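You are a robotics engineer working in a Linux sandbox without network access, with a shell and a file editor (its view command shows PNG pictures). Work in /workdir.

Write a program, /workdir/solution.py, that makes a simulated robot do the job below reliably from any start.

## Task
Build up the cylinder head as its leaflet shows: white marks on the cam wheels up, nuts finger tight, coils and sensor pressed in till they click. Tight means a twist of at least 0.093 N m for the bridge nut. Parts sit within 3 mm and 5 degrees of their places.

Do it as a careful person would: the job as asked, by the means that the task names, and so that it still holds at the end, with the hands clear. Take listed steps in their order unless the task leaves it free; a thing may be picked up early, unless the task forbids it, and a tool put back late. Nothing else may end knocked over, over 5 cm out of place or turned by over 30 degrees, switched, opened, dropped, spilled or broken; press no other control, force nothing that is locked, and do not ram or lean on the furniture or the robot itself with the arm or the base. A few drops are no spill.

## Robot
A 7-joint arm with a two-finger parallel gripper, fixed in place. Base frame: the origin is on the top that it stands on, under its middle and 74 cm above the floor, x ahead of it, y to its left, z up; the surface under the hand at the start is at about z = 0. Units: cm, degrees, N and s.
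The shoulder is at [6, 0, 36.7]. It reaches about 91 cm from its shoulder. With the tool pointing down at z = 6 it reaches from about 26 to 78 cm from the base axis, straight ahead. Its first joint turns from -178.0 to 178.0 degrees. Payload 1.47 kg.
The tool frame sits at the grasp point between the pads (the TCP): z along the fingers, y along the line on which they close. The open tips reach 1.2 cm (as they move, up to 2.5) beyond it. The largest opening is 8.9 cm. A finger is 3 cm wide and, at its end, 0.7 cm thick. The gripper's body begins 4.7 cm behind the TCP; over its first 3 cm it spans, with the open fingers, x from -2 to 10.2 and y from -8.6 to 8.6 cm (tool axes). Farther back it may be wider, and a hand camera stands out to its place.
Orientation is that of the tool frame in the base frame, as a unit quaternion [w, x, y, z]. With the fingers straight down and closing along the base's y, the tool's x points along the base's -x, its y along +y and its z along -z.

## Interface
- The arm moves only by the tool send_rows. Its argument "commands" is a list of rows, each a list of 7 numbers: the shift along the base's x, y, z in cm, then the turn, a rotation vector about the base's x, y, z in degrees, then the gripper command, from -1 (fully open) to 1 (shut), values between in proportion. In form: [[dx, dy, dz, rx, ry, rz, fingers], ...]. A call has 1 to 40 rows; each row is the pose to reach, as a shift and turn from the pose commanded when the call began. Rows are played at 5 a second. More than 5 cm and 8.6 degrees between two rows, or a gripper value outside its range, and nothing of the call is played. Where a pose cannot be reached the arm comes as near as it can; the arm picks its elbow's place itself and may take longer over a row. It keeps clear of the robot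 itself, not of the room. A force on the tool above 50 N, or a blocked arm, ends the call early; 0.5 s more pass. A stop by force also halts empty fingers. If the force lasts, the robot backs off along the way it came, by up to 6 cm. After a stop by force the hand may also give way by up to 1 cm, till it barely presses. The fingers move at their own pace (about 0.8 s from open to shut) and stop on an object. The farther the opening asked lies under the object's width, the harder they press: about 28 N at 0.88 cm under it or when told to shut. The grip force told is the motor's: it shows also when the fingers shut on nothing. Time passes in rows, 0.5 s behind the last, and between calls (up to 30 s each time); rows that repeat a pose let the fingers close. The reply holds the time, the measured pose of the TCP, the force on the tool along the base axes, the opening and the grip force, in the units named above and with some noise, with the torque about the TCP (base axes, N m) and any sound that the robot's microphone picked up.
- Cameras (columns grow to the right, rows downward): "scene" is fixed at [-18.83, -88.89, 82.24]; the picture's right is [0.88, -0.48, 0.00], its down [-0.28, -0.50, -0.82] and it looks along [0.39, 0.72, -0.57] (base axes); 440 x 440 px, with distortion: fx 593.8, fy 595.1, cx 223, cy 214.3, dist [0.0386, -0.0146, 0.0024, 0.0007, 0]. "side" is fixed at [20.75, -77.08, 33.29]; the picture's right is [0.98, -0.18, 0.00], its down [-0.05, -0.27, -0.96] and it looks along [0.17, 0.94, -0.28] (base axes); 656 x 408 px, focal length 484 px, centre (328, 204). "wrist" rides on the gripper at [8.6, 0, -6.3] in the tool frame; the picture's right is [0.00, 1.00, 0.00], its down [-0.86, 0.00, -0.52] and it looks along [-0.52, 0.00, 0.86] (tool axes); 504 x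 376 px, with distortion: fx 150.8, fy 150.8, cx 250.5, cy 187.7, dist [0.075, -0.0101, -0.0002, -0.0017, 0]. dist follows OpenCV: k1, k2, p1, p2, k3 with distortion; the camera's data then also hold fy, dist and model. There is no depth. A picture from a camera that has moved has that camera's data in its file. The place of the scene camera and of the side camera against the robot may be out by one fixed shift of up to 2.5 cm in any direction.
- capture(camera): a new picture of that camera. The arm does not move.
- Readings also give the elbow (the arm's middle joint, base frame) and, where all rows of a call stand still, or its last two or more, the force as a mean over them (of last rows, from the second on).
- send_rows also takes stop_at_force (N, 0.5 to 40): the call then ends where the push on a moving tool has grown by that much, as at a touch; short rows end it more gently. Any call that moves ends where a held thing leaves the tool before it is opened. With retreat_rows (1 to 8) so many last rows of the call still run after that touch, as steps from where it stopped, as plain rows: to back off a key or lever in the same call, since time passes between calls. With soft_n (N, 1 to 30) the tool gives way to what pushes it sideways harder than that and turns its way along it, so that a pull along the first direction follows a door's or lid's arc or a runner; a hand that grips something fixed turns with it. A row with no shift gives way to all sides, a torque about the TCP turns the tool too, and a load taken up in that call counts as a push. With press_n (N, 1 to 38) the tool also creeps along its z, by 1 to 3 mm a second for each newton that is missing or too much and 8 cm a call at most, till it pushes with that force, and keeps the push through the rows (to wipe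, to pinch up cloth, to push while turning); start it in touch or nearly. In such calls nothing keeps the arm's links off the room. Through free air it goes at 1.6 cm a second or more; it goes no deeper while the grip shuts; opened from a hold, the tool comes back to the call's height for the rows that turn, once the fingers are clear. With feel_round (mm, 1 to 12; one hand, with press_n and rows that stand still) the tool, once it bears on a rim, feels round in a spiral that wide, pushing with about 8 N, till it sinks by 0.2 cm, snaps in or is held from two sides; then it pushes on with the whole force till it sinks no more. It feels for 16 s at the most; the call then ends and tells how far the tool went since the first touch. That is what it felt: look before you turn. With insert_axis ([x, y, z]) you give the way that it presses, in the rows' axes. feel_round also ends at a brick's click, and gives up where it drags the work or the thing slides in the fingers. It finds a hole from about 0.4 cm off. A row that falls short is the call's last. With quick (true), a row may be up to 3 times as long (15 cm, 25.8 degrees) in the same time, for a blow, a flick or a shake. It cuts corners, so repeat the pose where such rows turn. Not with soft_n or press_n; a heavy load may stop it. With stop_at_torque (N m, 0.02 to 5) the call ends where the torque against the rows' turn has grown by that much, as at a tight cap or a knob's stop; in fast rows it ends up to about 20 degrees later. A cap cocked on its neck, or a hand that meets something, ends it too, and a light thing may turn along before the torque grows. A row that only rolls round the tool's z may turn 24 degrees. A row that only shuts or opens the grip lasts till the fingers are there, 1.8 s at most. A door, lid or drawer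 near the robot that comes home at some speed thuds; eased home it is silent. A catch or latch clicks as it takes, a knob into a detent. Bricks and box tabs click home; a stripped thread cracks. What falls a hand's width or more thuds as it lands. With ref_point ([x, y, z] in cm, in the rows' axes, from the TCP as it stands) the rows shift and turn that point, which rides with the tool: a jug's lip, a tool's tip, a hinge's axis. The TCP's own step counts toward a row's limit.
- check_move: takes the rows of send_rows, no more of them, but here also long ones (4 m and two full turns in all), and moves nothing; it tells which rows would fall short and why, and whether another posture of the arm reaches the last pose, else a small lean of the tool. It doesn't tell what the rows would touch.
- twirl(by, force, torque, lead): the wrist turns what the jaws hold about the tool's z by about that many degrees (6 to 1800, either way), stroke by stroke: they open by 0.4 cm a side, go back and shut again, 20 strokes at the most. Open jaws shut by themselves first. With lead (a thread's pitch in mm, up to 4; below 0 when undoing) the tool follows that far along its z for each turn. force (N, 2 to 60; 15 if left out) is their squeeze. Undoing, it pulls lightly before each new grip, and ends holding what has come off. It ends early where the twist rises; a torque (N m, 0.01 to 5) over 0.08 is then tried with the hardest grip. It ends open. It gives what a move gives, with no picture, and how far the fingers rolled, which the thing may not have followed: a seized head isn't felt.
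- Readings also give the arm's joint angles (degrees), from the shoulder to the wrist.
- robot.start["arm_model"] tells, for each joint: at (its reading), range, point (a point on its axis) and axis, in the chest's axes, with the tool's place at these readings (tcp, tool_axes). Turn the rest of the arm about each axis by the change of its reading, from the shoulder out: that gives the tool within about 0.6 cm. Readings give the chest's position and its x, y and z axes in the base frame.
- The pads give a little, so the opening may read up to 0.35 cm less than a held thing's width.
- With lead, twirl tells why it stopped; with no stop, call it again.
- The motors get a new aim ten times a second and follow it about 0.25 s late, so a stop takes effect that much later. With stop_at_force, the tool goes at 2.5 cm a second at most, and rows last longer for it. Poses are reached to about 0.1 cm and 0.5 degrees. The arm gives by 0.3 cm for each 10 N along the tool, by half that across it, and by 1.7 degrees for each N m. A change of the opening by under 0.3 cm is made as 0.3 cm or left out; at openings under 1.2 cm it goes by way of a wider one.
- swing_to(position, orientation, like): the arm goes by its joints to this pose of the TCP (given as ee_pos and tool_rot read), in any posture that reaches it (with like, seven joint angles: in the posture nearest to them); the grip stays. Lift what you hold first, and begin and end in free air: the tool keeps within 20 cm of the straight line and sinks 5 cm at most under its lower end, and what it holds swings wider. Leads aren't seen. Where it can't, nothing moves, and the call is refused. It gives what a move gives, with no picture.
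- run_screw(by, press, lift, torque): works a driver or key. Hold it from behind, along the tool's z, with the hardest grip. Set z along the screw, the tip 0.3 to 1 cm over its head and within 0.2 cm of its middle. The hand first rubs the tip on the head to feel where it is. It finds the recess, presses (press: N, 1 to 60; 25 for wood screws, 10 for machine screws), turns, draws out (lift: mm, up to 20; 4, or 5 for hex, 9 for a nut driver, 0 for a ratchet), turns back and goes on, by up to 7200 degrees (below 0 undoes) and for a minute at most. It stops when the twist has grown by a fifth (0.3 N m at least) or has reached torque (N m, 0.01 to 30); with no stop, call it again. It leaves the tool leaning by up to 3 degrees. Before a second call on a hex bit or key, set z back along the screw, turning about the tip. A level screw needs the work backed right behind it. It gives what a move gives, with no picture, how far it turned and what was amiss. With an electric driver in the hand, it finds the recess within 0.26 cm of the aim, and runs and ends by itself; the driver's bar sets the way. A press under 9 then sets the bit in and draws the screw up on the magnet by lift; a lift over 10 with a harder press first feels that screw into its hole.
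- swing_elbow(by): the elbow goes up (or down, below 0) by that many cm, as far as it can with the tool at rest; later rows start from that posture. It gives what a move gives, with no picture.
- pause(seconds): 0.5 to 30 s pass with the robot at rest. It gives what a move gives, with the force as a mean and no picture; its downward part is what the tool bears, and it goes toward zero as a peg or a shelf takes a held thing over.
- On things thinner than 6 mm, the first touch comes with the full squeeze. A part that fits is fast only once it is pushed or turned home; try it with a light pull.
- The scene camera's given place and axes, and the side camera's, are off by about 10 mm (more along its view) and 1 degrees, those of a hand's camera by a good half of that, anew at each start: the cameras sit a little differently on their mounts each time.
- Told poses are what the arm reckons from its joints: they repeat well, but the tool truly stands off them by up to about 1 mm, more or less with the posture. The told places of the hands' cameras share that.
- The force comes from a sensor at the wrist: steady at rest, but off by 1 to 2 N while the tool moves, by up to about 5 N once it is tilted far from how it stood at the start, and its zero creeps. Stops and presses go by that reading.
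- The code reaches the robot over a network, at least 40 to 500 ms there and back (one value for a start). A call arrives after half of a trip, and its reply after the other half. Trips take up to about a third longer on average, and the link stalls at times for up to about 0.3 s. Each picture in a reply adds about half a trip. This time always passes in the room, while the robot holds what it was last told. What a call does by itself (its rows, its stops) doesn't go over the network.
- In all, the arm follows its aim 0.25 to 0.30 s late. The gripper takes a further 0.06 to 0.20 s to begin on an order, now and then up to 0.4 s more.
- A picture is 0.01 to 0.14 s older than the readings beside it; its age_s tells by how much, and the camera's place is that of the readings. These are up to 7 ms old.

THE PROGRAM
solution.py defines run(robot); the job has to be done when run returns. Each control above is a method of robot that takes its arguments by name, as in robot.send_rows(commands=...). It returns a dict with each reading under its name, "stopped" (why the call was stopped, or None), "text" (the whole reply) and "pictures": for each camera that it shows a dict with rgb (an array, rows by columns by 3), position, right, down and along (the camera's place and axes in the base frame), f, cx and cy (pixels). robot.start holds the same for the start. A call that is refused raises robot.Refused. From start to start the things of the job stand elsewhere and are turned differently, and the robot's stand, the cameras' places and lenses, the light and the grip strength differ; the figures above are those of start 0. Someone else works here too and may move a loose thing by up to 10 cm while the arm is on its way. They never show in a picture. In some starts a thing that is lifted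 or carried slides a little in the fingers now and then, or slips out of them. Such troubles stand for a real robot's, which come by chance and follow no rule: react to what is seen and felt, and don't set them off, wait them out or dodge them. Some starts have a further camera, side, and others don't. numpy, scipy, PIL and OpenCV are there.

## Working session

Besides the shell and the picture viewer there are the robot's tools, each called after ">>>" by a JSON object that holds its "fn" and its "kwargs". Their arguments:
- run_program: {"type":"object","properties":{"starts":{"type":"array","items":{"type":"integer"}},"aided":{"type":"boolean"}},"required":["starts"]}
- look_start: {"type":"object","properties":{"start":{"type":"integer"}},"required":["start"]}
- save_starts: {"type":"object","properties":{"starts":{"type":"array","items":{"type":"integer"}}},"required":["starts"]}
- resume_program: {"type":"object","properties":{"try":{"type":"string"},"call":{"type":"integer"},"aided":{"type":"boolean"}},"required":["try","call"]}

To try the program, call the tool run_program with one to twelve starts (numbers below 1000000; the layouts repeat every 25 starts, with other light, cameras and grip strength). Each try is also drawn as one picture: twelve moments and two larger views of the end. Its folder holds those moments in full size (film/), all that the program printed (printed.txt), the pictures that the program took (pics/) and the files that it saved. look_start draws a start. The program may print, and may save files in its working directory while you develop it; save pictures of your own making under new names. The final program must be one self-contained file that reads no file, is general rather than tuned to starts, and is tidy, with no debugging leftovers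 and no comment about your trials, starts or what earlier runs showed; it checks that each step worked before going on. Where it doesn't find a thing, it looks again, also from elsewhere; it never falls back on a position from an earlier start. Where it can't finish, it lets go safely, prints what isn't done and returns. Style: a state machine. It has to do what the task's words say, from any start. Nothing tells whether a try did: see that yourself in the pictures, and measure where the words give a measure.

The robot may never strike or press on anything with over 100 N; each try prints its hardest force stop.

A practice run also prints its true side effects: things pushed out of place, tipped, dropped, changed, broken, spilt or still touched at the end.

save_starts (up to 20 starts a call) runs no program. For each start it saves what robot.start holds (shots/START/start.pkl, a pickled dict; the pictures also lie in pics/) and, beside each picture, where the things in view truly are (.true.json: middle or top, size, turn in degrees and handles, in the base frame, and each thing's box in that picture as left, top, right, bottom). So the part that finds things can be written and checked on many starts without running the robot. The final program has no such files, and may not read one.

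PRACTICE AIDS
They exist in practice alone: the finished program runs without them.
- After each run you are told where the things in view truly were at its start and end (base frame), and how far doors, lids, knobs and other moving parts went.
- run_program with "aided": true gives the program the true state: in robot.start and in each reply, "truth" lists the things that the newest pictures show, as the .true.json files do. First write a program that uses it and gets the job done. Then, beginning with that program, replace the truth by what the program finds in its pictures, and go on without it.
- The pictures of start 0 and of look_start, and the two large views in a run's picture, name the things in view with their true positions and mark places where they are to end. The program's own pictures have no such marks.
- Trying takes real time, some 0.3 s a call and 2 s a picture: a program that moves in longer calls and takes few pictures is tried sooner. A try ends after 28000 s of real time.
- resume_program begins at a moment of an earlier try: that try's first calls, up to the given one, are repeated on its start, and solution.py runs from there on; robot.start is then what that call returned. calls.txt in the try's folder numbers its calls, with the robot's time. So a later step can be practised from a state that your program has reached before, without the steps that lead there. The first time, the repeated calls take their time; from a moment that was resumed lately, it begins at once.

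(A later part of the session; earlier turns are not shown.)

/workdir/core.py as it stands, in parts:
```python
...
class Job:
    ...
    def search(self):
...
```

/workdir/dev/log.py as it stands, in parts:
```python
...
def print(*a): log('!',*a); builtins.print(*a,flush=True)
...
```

View /workdir/v/q1.png

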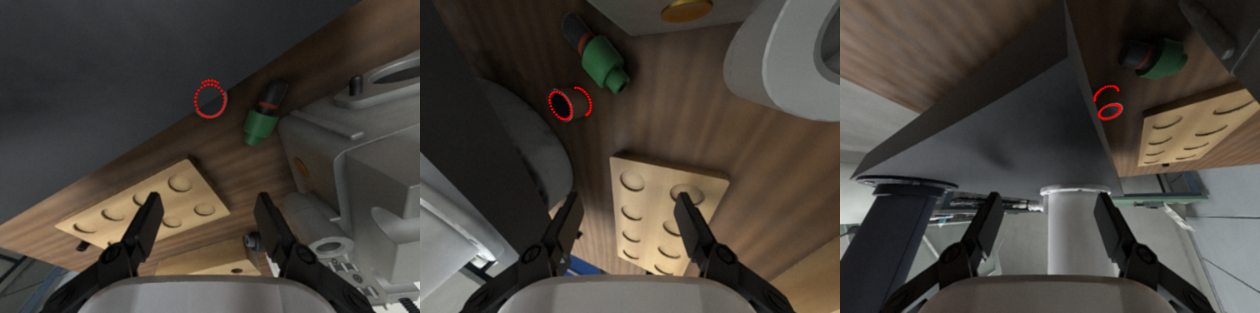

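View /workdir/v/q2.png

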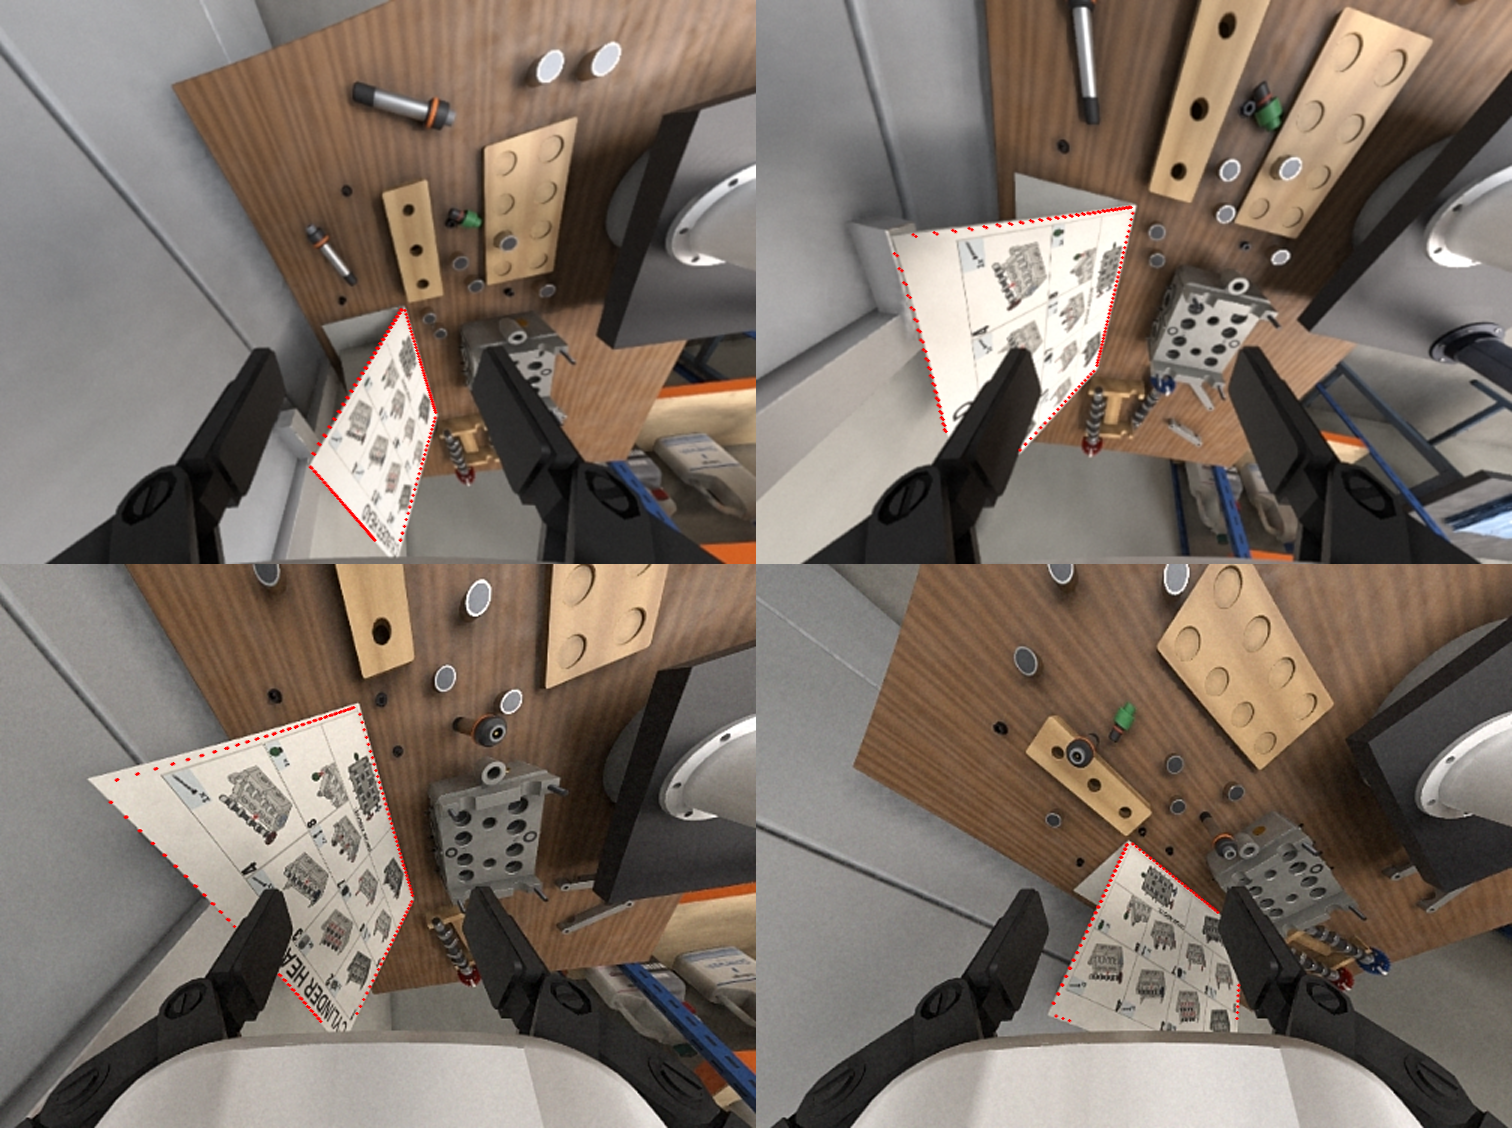

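```bash
cd /workdir/runs; n=$(grep -n 'did not go in' 041_start155/log.txt | head -1 | cut -d: -f1); sed -n "$((n-18)),\$p" 041_start155/log.txt | cut -c1-200 | grep -v '^RECOVER\|^CARRY\|^INSERT'; echo; grep -h "felt round" -B1 03[3-9]*/log.txt 041*/log.txt | grep -v stopped.send | cut -c1-150 | grep -v '^--' | paste - - | cut -c1-230 | head -60
```

```text
  check 2 0.57 [0.05 -0.02 0.22] 0.00 
READ_MARKS #1901 t3130 cpu80 m207
  mark in 0.59 0.86 tilt1
  mark ex -0.98 0.85 tilt2
CHOOSE #1910 t3144 cpu80 m207
  plan 18 sensor [1.94 43.6 1.30]  3.90 w 2.60 lean 15 75
PICK #1910 t3144 cpu81 m207
  confirm 0.63 0.78 [2.15 43.8 1.30] [0.21 0.16 0.00] 
  confirm 0.67 0.61 [2.16 43.6 1.30] [0.01 -0.11 0.00] 
  shut 2.60 2.60 [0.02 -0.06 0.01] [-0.40 -0.30 2.00]
  hand ref 1929 0.79 2.60 
  hand now 1934 0.78 2.60 
  hand now 1941 0.75 2.60 
  hand now 1945 0.72 2.60 
  head 0.51 [0.02 0.01 -0.05] T[-0.03 -0.01 0.05]t0
  lowered False -0.52 [-0.70 0.50 0.10] 2.60
! insert: the sensor did not go in
  hand now 1958 0.74 2.60 
  hand now 1962 0.74 2.60 
  hand now 1966 0.70 2.60 
  head 0.51 [0.03 -0.01 -0.01] T[-0.03 -0.01 0.05]t0
  lowered False -0.56 [-0.60 0.60 -0.10] 2.60
! insert: the sensor did not go in
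  hand now 1979 0.72 2.60 
  hand now 1983 0.72 2.60 
  hand now 1987 0.73 2.60 
  head 0.53 [0.06 -0.01 -0.00] T[-0.03 -0.01 0.05]t0
  lowered False -0.47 [-0.90 2.40 -0.60] 2.60
! insert: the sensor did not go in
  hand now 2000 0.68 2.60 
SET_DOWN #2007 t3288 cpu85 m207
  hand now 2011 0.76 2.60 
  down [-0.03 -0.00 0.01] stopped in row 13: the force on the tool changed by as much as was asked; the commanded pose now lies on the row's line, as far along as the tool got
CHOOSE #2021 t3311 cpu85 m207
  plan 18 sensor [1.94 43.6 1.30]  3.90 w 2.60 lean 15 75
PICK #2021 t3311 cpu86 m207
  confirm 0.62 0.78 [2.31 44.0 1.30] [0.38 0.39 0.00] 
  confirm 0.67 0.47 [2.33 43.9 1.30] [0.01 -0.07 0.00] 
  shut 2.60 2.60 [-0.00 -0.04 0.03] [-0.40 0.30 2.50]
  hand ref 2039 0.77 2.60 
  hand now 2044 0.79 2.60 
  hand now 2051 0.75 2.60 
  hand now 2055 0.71 2.60 
  head 0.50 [0.02 0.00 -0.03] T[-0.03 -0.01 0.05]t0
  lowered False -0.53 [-0.80 0.40 -0.80] 2.60
! insert: the sensor did not go in
  hand now 2068 0.68 2.60 
  hand now 2072 0.68 2.60 
  hand now 2076 0.63 2.60 
  head 0.50 [0.06 0.01 -0.05] T[-0.03 -0.01 0.05]t0
  lowered True -0.54 [-0.80 0.30 1.20] 2.60
PRESS #2086 t3406 cpu87 m207
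  holding 2.60 [0.10 -0.70 1.50] 0.00
    ['heard: snap'] send_rows 2101
  push [0.02 -0.03 -0.11] [0.70 -2.00 8.30] True (array([ 0.03,  0.02, -0.01]), array([ 0.7, -2. ,  8.3]))
CHECK #2105 t3436 cpu88 m207
  head 0.46 [0.07 0.14 0.02] T[-0.03 -0.01 0.05]t0
  check 1 0.55 [0.03 -0.03 -0.05] 0.00 
  head 0.45 [0.04 0.14 0.11] T[-0.03 -0.01 0.05]t0
  check 2 0.61 [-0.01 -0.10 -0.16] 0.00 
READ_MARKS #2124 t3465 cpu88 m207
  mark in 0.84 0.86 tilt1
  mark ex -1.23 0.86 tilt2
CHOOSE #2133 t3479 cpu88 m207
FINISH #2133 t3479 cpu88 m207
! The cylinder head is built up.

  lowered True 0.79 [-0.50 0.20 0.80] 2.75	  felt round -0.20 [-0.06 0.05] [0.30 0.40 1.00] stopped in row 6: it sank and bears again, or is held from two sides; the commanded pose is now the m
  lowered True 0.85 [-0.20 -0.30 0.90] 2.75	  felt round -0.23 [-0.06 0.06] [0.50 -0.20 0.40] stopped in row 6: it sank and bears again, or is held from two sides; the commanded pose is now the 
  lowered True 2.74 [0.40 -0.90 1.40] 2.00	  felt round 0.05 [-0.01 -0.20] [0.60 -1.40 3.00] stopped in row 6: it sank and bears again, or is held from two sides; the commanded pose is now the 
  lowered True 0.63 [-0.90 0.00 0.40] 2.81	  felt round -0.24 [0.01 -0.12] [2.00 -0.80 7.40] None
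  lowered True 0.57 [-0.30 -2.00 -0.10] 2.81	  felt round -0.46 [0.04 -0.15] [-1.80 -1.80 5.50] None
  lowered True 0.88 [0.10 -0.30 0.40] 2.75	  felt round -0.26 [-0.05 -0.09] [0.20 0.60 0.60] stopped in row 6: it sank and bears again, or is held from two sides; the commanded pose is now the 
  lowered True 0.79 [0.00 0.30 0.30] 2.75	  felt round -0.20 [-0.02 -0.14] [-0.30 0.20 0.90] stopped in row 6: it sank and bears again, or is held from two sides; the commanded pose is now the
  lowered True 2.78 [-0.20 0.60 -1.10] 1.99	  felt round 0.09 [-0.08 -0.18] [-1.00 0.40 1.30] stopped in row 6: it sank and bears again, or is held from two sides; the commanded pose is now the 
  lowered True 0.67 [-0.50 0.20 0.40] 2.80	  felt round -0.38 [-0.08 0.00] [0.20 0.10 1.00] stopped in row 6: it sank and bears again, or is held from two sides; the commanded pose is now the m
  lowered True 0.67 [-0.70 0.70 0.40] 2.80	  felt round -0.33 [-0.08 0.06] [-0.30 0.40 0.50] stopped in row 6: it sank and bears again, or is held from two sides; the commanded pose is now the 
  lowered True 0.80 [2.00 -2.80 1.00] 2.76	  felt round -0.27 [-0.00 -0.24] [0.30 -0.60 0.60] stopped in row 6: it sank and bears again, or is held from two sides; the commanded pose is now the
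  lowered True 2.54 [-1.20 -1.50 -1.00] 2.01	  felt round -0.16 [0.01 -0.20] [-1.00 7.50 2.00] None
  lowered True 0.43 [0.50 1.70 2.00] 2.96	  felt round 0.43 [0.31 0.42] [-5.10 2.20 5.80] None
  lowered True 2.66 [-1.40 0.10 0.00] 2.01	  felt round -0.07 [-0.12 -0.09] [2.60 3.20 7.80] None
  lowered True 1.62 [-0.50 1.70 2.20] 2.55	  felt round -0.42 [0.18 0.30] [-1.60 -0.90 2.20] stopped in row 6: it sank and bears again, or is held from two sides; the commanded pose is now the 
  lowered True 2.58 [-1.50 -1.70 0.90] 2.00	  felt round -0.09 [-0.14 -0.08] [-0.70 -1.20 1.70] stopped in row 6: it sank and bears again, or is held from two sides; the commanded pose is now th
  lowered True 0.61 [-0.60 -0.70 -0.50] 2.79	  felt round -0.28 [-0.10 -0.06] [4.80 0.30 1.10] None
  lowered True 0.80 [0.70 0.90 0.50] 2.80	  felt round -0.13 [0.00 0.14] [1.30 0.40 0.10] stopped in row 6: it sank and bears again, or is held from two sides; the commanded pose is now the me
  lowered True 0.74 [0.70 1.50 -0.30] 2.77	  felt round 0.00 [0.03 0.14] [1.10 -3.40 -1.30] None
  lowered True 2.49 [0.10 0.60 -1.30] 1.99	  felt round -0.07 [0.13 0.13] [-5.50 2.90 7.30] None
  lowered True 0.66 [-1.20 -3.10 2.30] 2.76	  felt round -0.66 [-0.04 -0.20] [-0.50 -0.50 1.00] stopped in row 6: it sank and bears again, or is held from two sides; the commanded pose is now th
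  lowered True 2.65 [-0.90 -0.70 -0.90] 1.99	  felt round -0.03 [-0.07 -0.15] [-0.50 0.20 -0.90] stopped in row 6: it sank and bears again, or is held from two sides; the commanded pose is now th
  lowered True 0.81 [-0.60 -0.80 0.40] 2.76	  felt round -0.28 [-0.15 -0.12] [0.10 0.10 -0.20] stopped in row 6: it sank and bears again, or is held from two sides; the commanded pose is now the
  lowered True 2.67 [-0.10 -1.20 0.00] 2.00	  felt round 0.07 [-0.11 -0.22] [0.00 0.20 -1.30] stopped in row 6: it sank and bears again, or is held from two sides; the commanded pose is now the 
  lowered True 0.84 [-0.30 -0.20 -0.20] 2.77	  felt round -0.63 [-0.02 -0.10] [-0.30 -0.10 0.20] stopped in row 6: it sank and bears again, or is held from two sides; the commanded pose is now th
  lowered True 2.66 [-0.40 -0.90 -0.80] 1.99	  felt round -0.06 [-0.03 -0.19] [0.30 -0.30 -0.20] stopped in row 6: it sank and bears again, or is held from two sides; the commanded pose is now th
  lowered True 0.67 [0.00 -0.50 -0.10] 2.80	  felt round -0.23 [0.06 -0.14] [0.70 0.60 0.00] stopped in row 6: it sank and bears again, or is held from two sides; the commanded pose is now the m
  lowered True 0.62 [2.40 -1.80 0.80] 2.80	  felt round -0.31 [0.19 -0.06] [0.90 -0.10 0.50] stopped in row 6: it sank and bears again, or is held from two sides; the commanded pose is now the 
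  lowered True 2.58 [0.10 -0.30 0.00] 1.99	  felt round -0.07 [-0.14 -0.15] [0.90 0.80 -0.10] stopped in row 6: it sank and bears again, or is held from two sides; the commanded pose is now the
  lowered True 1.11 [0.20 -0.60 0.10] 2.76	  felt round -0.29 [-0.08 -0.15] [0.20 0.00 0.00] stopped in row 6: it sank and bears again, or is held from two sides; the commanded pose is now the 
  lowered True 4.06 [-0.10 -0.60 0.00] 2.92	  felt round 0.07 [0.12 0.05] [-0.60 -0.80 0.60] stopped in row 6: it sank and bears again, or is held from two sides; the commanded pose is now the m
  lowered True 0.84 [-0.10 0.50 -6.80] 3.76	  felt round -0.03 [-0.00 -0.10] [0.50 0.10 -5.80] stopped in row 6: it sank and bears again, or is held from two sides; the commanded pose is now the
  lowered True 2.67 [-0.50 -0.40 0.20] 2.00	  felt round -0.05 [-0.08 -0.07] [0.20 -0.60 1.40] stopped in row 6: it sank and bears again, or is held from two sides; the commanded pose is now the
  lowered True 2.76 [-0.10 -1.30 -1.00] 2.00	  felt round 0.13 [0.02 -0.16] [-0.20 -0.60 0.50] stopped in row 6: it sank and bears again, or is held from two sides; the commanded pose is now the 
  lowered True 0.69 [1.30 -1.90 -1.00] 2.77	  felt round -0.33 [0.01 -0.19] [10.00 3.40 1.40] None
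  lowered True 2.59 [0.30 -0.50 -1.40] 1.99	  felt round -0.02 [0.02 -0.21] [0.90 0.80 0.60] stopped in row 6: it sank and bears again, or is held from two sides; the commanded pose is now the m
  lowered True 2.60 [-0.30 -1.10 0.30] 1.99	  felt round -0.05 [-0.00 -0.16] [-0.70 -1.60 3.30] stopped in row 6: it sank and bears again, or is held from two sides; the commanded pose is now th
  lowered True 0.56 [-0.20 -2.70 -0.80] 2.75	  felt round -0.61 [-0.23 -0.10] [-0.20 0.70 -0.60] stopped in row 6: it sank and bears again, or is held from two sides; the commanded pose is now th
  lowered True 0.51 [0.30 1.50 0.30] 2.75	  felt round -0.65 [0.02 0.21] [0.60 -0.10 -0.50] stopped in row 6: it sank and bears again, or is held from two sides; the commanded pose is now the 
  lowered True 2.48 [0.40 -0.60 -0.90] 2.00	  felt round -0.20 [-0.04 -0.09] [1.20 0.00 0.20] stopped in row 6: it sank and bears again, or is held from two sides; the commanded pose is now the 
  lowered True 0.74 [-0.20 0.30 0.20] 2.80	  felt round -0.19 [-0.10 0.09] [0.10 0.10 0.10] stopped in row 6: it sank and bears again, or is held from two sides; the commanded pose is now the m
  felt round -0.08 [-0.06 0.10] [1.20 0.10 1.40] stopped in row 6: the force on the tool passed its limit at 97 N (the readings are from after the sto	  lowered True 0.69 [0.10 -0.50 -0.10] 2.80
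  felt round -0.29 [-0.05 -0.06] [-0.20 0.10 0.20] stopped in row 6: it sank and bears again, or is held from two sides; the commanded pose is now the	  lowered True 2.65 [-0.30 0.30 -1.50] 2.00
  felt round 0.00 [-0.12 0.05] [1.20 3.50 4.30] None	  lowered True 0.72 [0.10 -0.20 0.20] 2.79
  felt round -0.32 [-0.06 -0.10] [0.90 -0.40 1.10] stopped in row 6: it sank and bears again, or is held from two sides; the commanded pose is now the	  lowered True 0.68 [-0.20 -0.40 -0.90] 2.79
  felt round -0.19 [-0.06 -0.09] [3.10 1.80 1.80] None	  lowered True 2.63 [-1.20 -0.60 -0.30] 1.99
  felt round -0.10 [-0.14 -0.14] [-0.50 -0.90 1.10] stopped in row 6: it sank and bears again, or is held from two sides; the commanded pose is now th	  felt round -0.28 [-0.06 -0.16] [-0.10 0.40 0.10] stopped in row 6: the force 
  lowered True 0.74 [0.10 -0.40 0.70] 2.79	  felt round -0.23 [0.02 -0.14] [0.00 0.10 1.20] stopped in row 6: it sank and bears again, or is held from two sides; the commanded pose is now the m
  lowered True 0.63 [-0.50 0.00 -0.60] 2.79	  felt round -0.33 [-0.09 -0.06] [-0.50 0.90 0.90] stopped in row 6: it sank and bears again, or is held from two sides; the commanded pose is now the
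  lowered True 4.05 [0.20 -0.90 1.30] 2.91	  felt round -0.00 [-0.20 -0.33] [0.60 -0.20 4.30] None
```

```bash
cd /workdir/runs; grep -h -A1 "  examined" 03[3-9]*/log.txt 041*/log.txt | grep -v '^--' | paste - - | python3 -c "
import sys,re
import numpy as np
for l in sys.stdin:
    m=re.search(r'examined (\D+) \d+ tilt (\S+) score (\S+) \[(.*?)\] (?:T\[(.*?)\]t(\S+))?',l)
    if not m: continue
    d=np.linalg.norm(np.array(m[5].split(),float)) if m[5] else -1
    rej='no ' in l.split('\t')[1]
    if rej and float(m[3])>0.28 or not rej and (float(m[3])<0.62 or d>0.6 or m[6] and d<.6 and abs(float(m[2])-float(m[6]))>25): print('REJ' if rej else 'acc',m[1],m[2],m[3],m[4],round(d,2),m[6])
" | sort
```

```text
REJ bridge 173.87 0.51 38.5 41.1 1.18 32.28 0
REJ tappet 0.00 0.31 9.28 5.34 2.30 6.65 0
REJ tappet 0.00 0.39 9.03 -6.24 2.30 16.44 0
REJ tappet 180.00 0.73 14.63 9.23 1.30 0.04 0
REJ tappet 81.49 0.36 18.54 14.82 1.64 6.87 0
REJ tappet 90.00 0.31 4.77 -11.13 1.40 17.48 0
acc bridge 0.00 0.49 16.94 12.84 1.07 0.06 0
acc bridge 0.00 0.49 17.97 15.03 1.07 0.08 0
acc bridge 0.00 0.51 16.25 11.68 1.07 0.1 0
acc bridge 0.00 0.53 17.83 13.28 1.07 0.11 0
acc bridge 171.00 0.71 47.9 18.19 1.11 30.65 0
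acc bridge 171.14 0.61 47.1 45.0 1.48 21.9 0
acc bridge 174.85 0.80 47.1 44.1 1.43 21.73 0
acc bridge 175.09 0.72 47.1 45.0 1.43 38.04 180
acc bridge 176.12 0.76 47.6 30.1 1.59 23.58 0
acc bridge 176.45 0.80 47.4 45.1 0.55 22.62 0
acc bridge 180.00 0.14 21.6 57.1 1.07 9.82 180
acc bridge 3.82 0.74 47.1 44.7 1.46 21.84 0
acc bridge 98.02 0.64 20.2 10.71 13.17 7.63 0
acc coil 0.13 0.60 45.9 -29.8 7.07 -1 None
acc coil 86.43 0.59 47.3 -1.93 1.33 -1 None
acc coil 86.70 0.54 43.6 -3.02 1.34 -1 None
acc coil 86.72 0.59 46.0 39.5 1.31 -1 None
acc coil 86.81 0.57 46.2 -0.69 1.36 -1 None
acc coil 86.82 0.56 50.5 -7.40 1.35 -1 None
acc coil 87.36 0.54 43.3 27.1 1.38 -1 None
acc nut 0.00 0.63 2.14 47.6 0.68 61.16 0
acc nut 0.00 0.65 2.74 48.3 0.68 26.23 0
acc nut 3.31 0.67 35.8 -4.94 0.58 28.04 0
acc nut 3.59 0.64 35.8 -4.95 0.61 28.12 0
acc nut 3.83 0.65 35.8 -4.96 0.60 28.12 0
acc nut 4.35 0.64 35.8 -4.96 0.58 28.13 0
acc nut 97.00 0.62 14.26 42.6 0.74 17.77 0
acc sensor 90.00 0.48 1.33 43.5 1.30 -1 None
acc sensor 90.00 0.57 18.57 12.76 1.30 -1 None
acc sensor 90.00 0.57 18.65 12.80 1.30 -1 None
acc sensor 90.00 0.59 18.23 12.41 1.30 -1 None
acc sensor 90.00 0.59 21.0 10.33 1.30 -1 None
acc sensor 90.00 0.61 16.56 14.59 1.30 -1 None
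acc tappet 89.50 0.49 37.5 -29.3 1.51 0.2 90
acc tappet 90.00 0.35 1.82 -38.3 1.40 0.18 90
acc tappet 90.00 0.42 5.27 -29.4 1.40 0.2 90
acc tappet 90.00 0.48 49.6 -45.4 1.40 0.25 90
acc tappet 90.00 0.48 54.0 -9.28 1.40 0.08 90
acc tappet 90.00 0.49 1.90 34.1 1.40 0.05 90
acc tappet 90.00 0.49 8.55 33.2 1.40 0.12 90
acc tappet 90.98 0.53 37.6 -29.3 1.51 0.16 90
```

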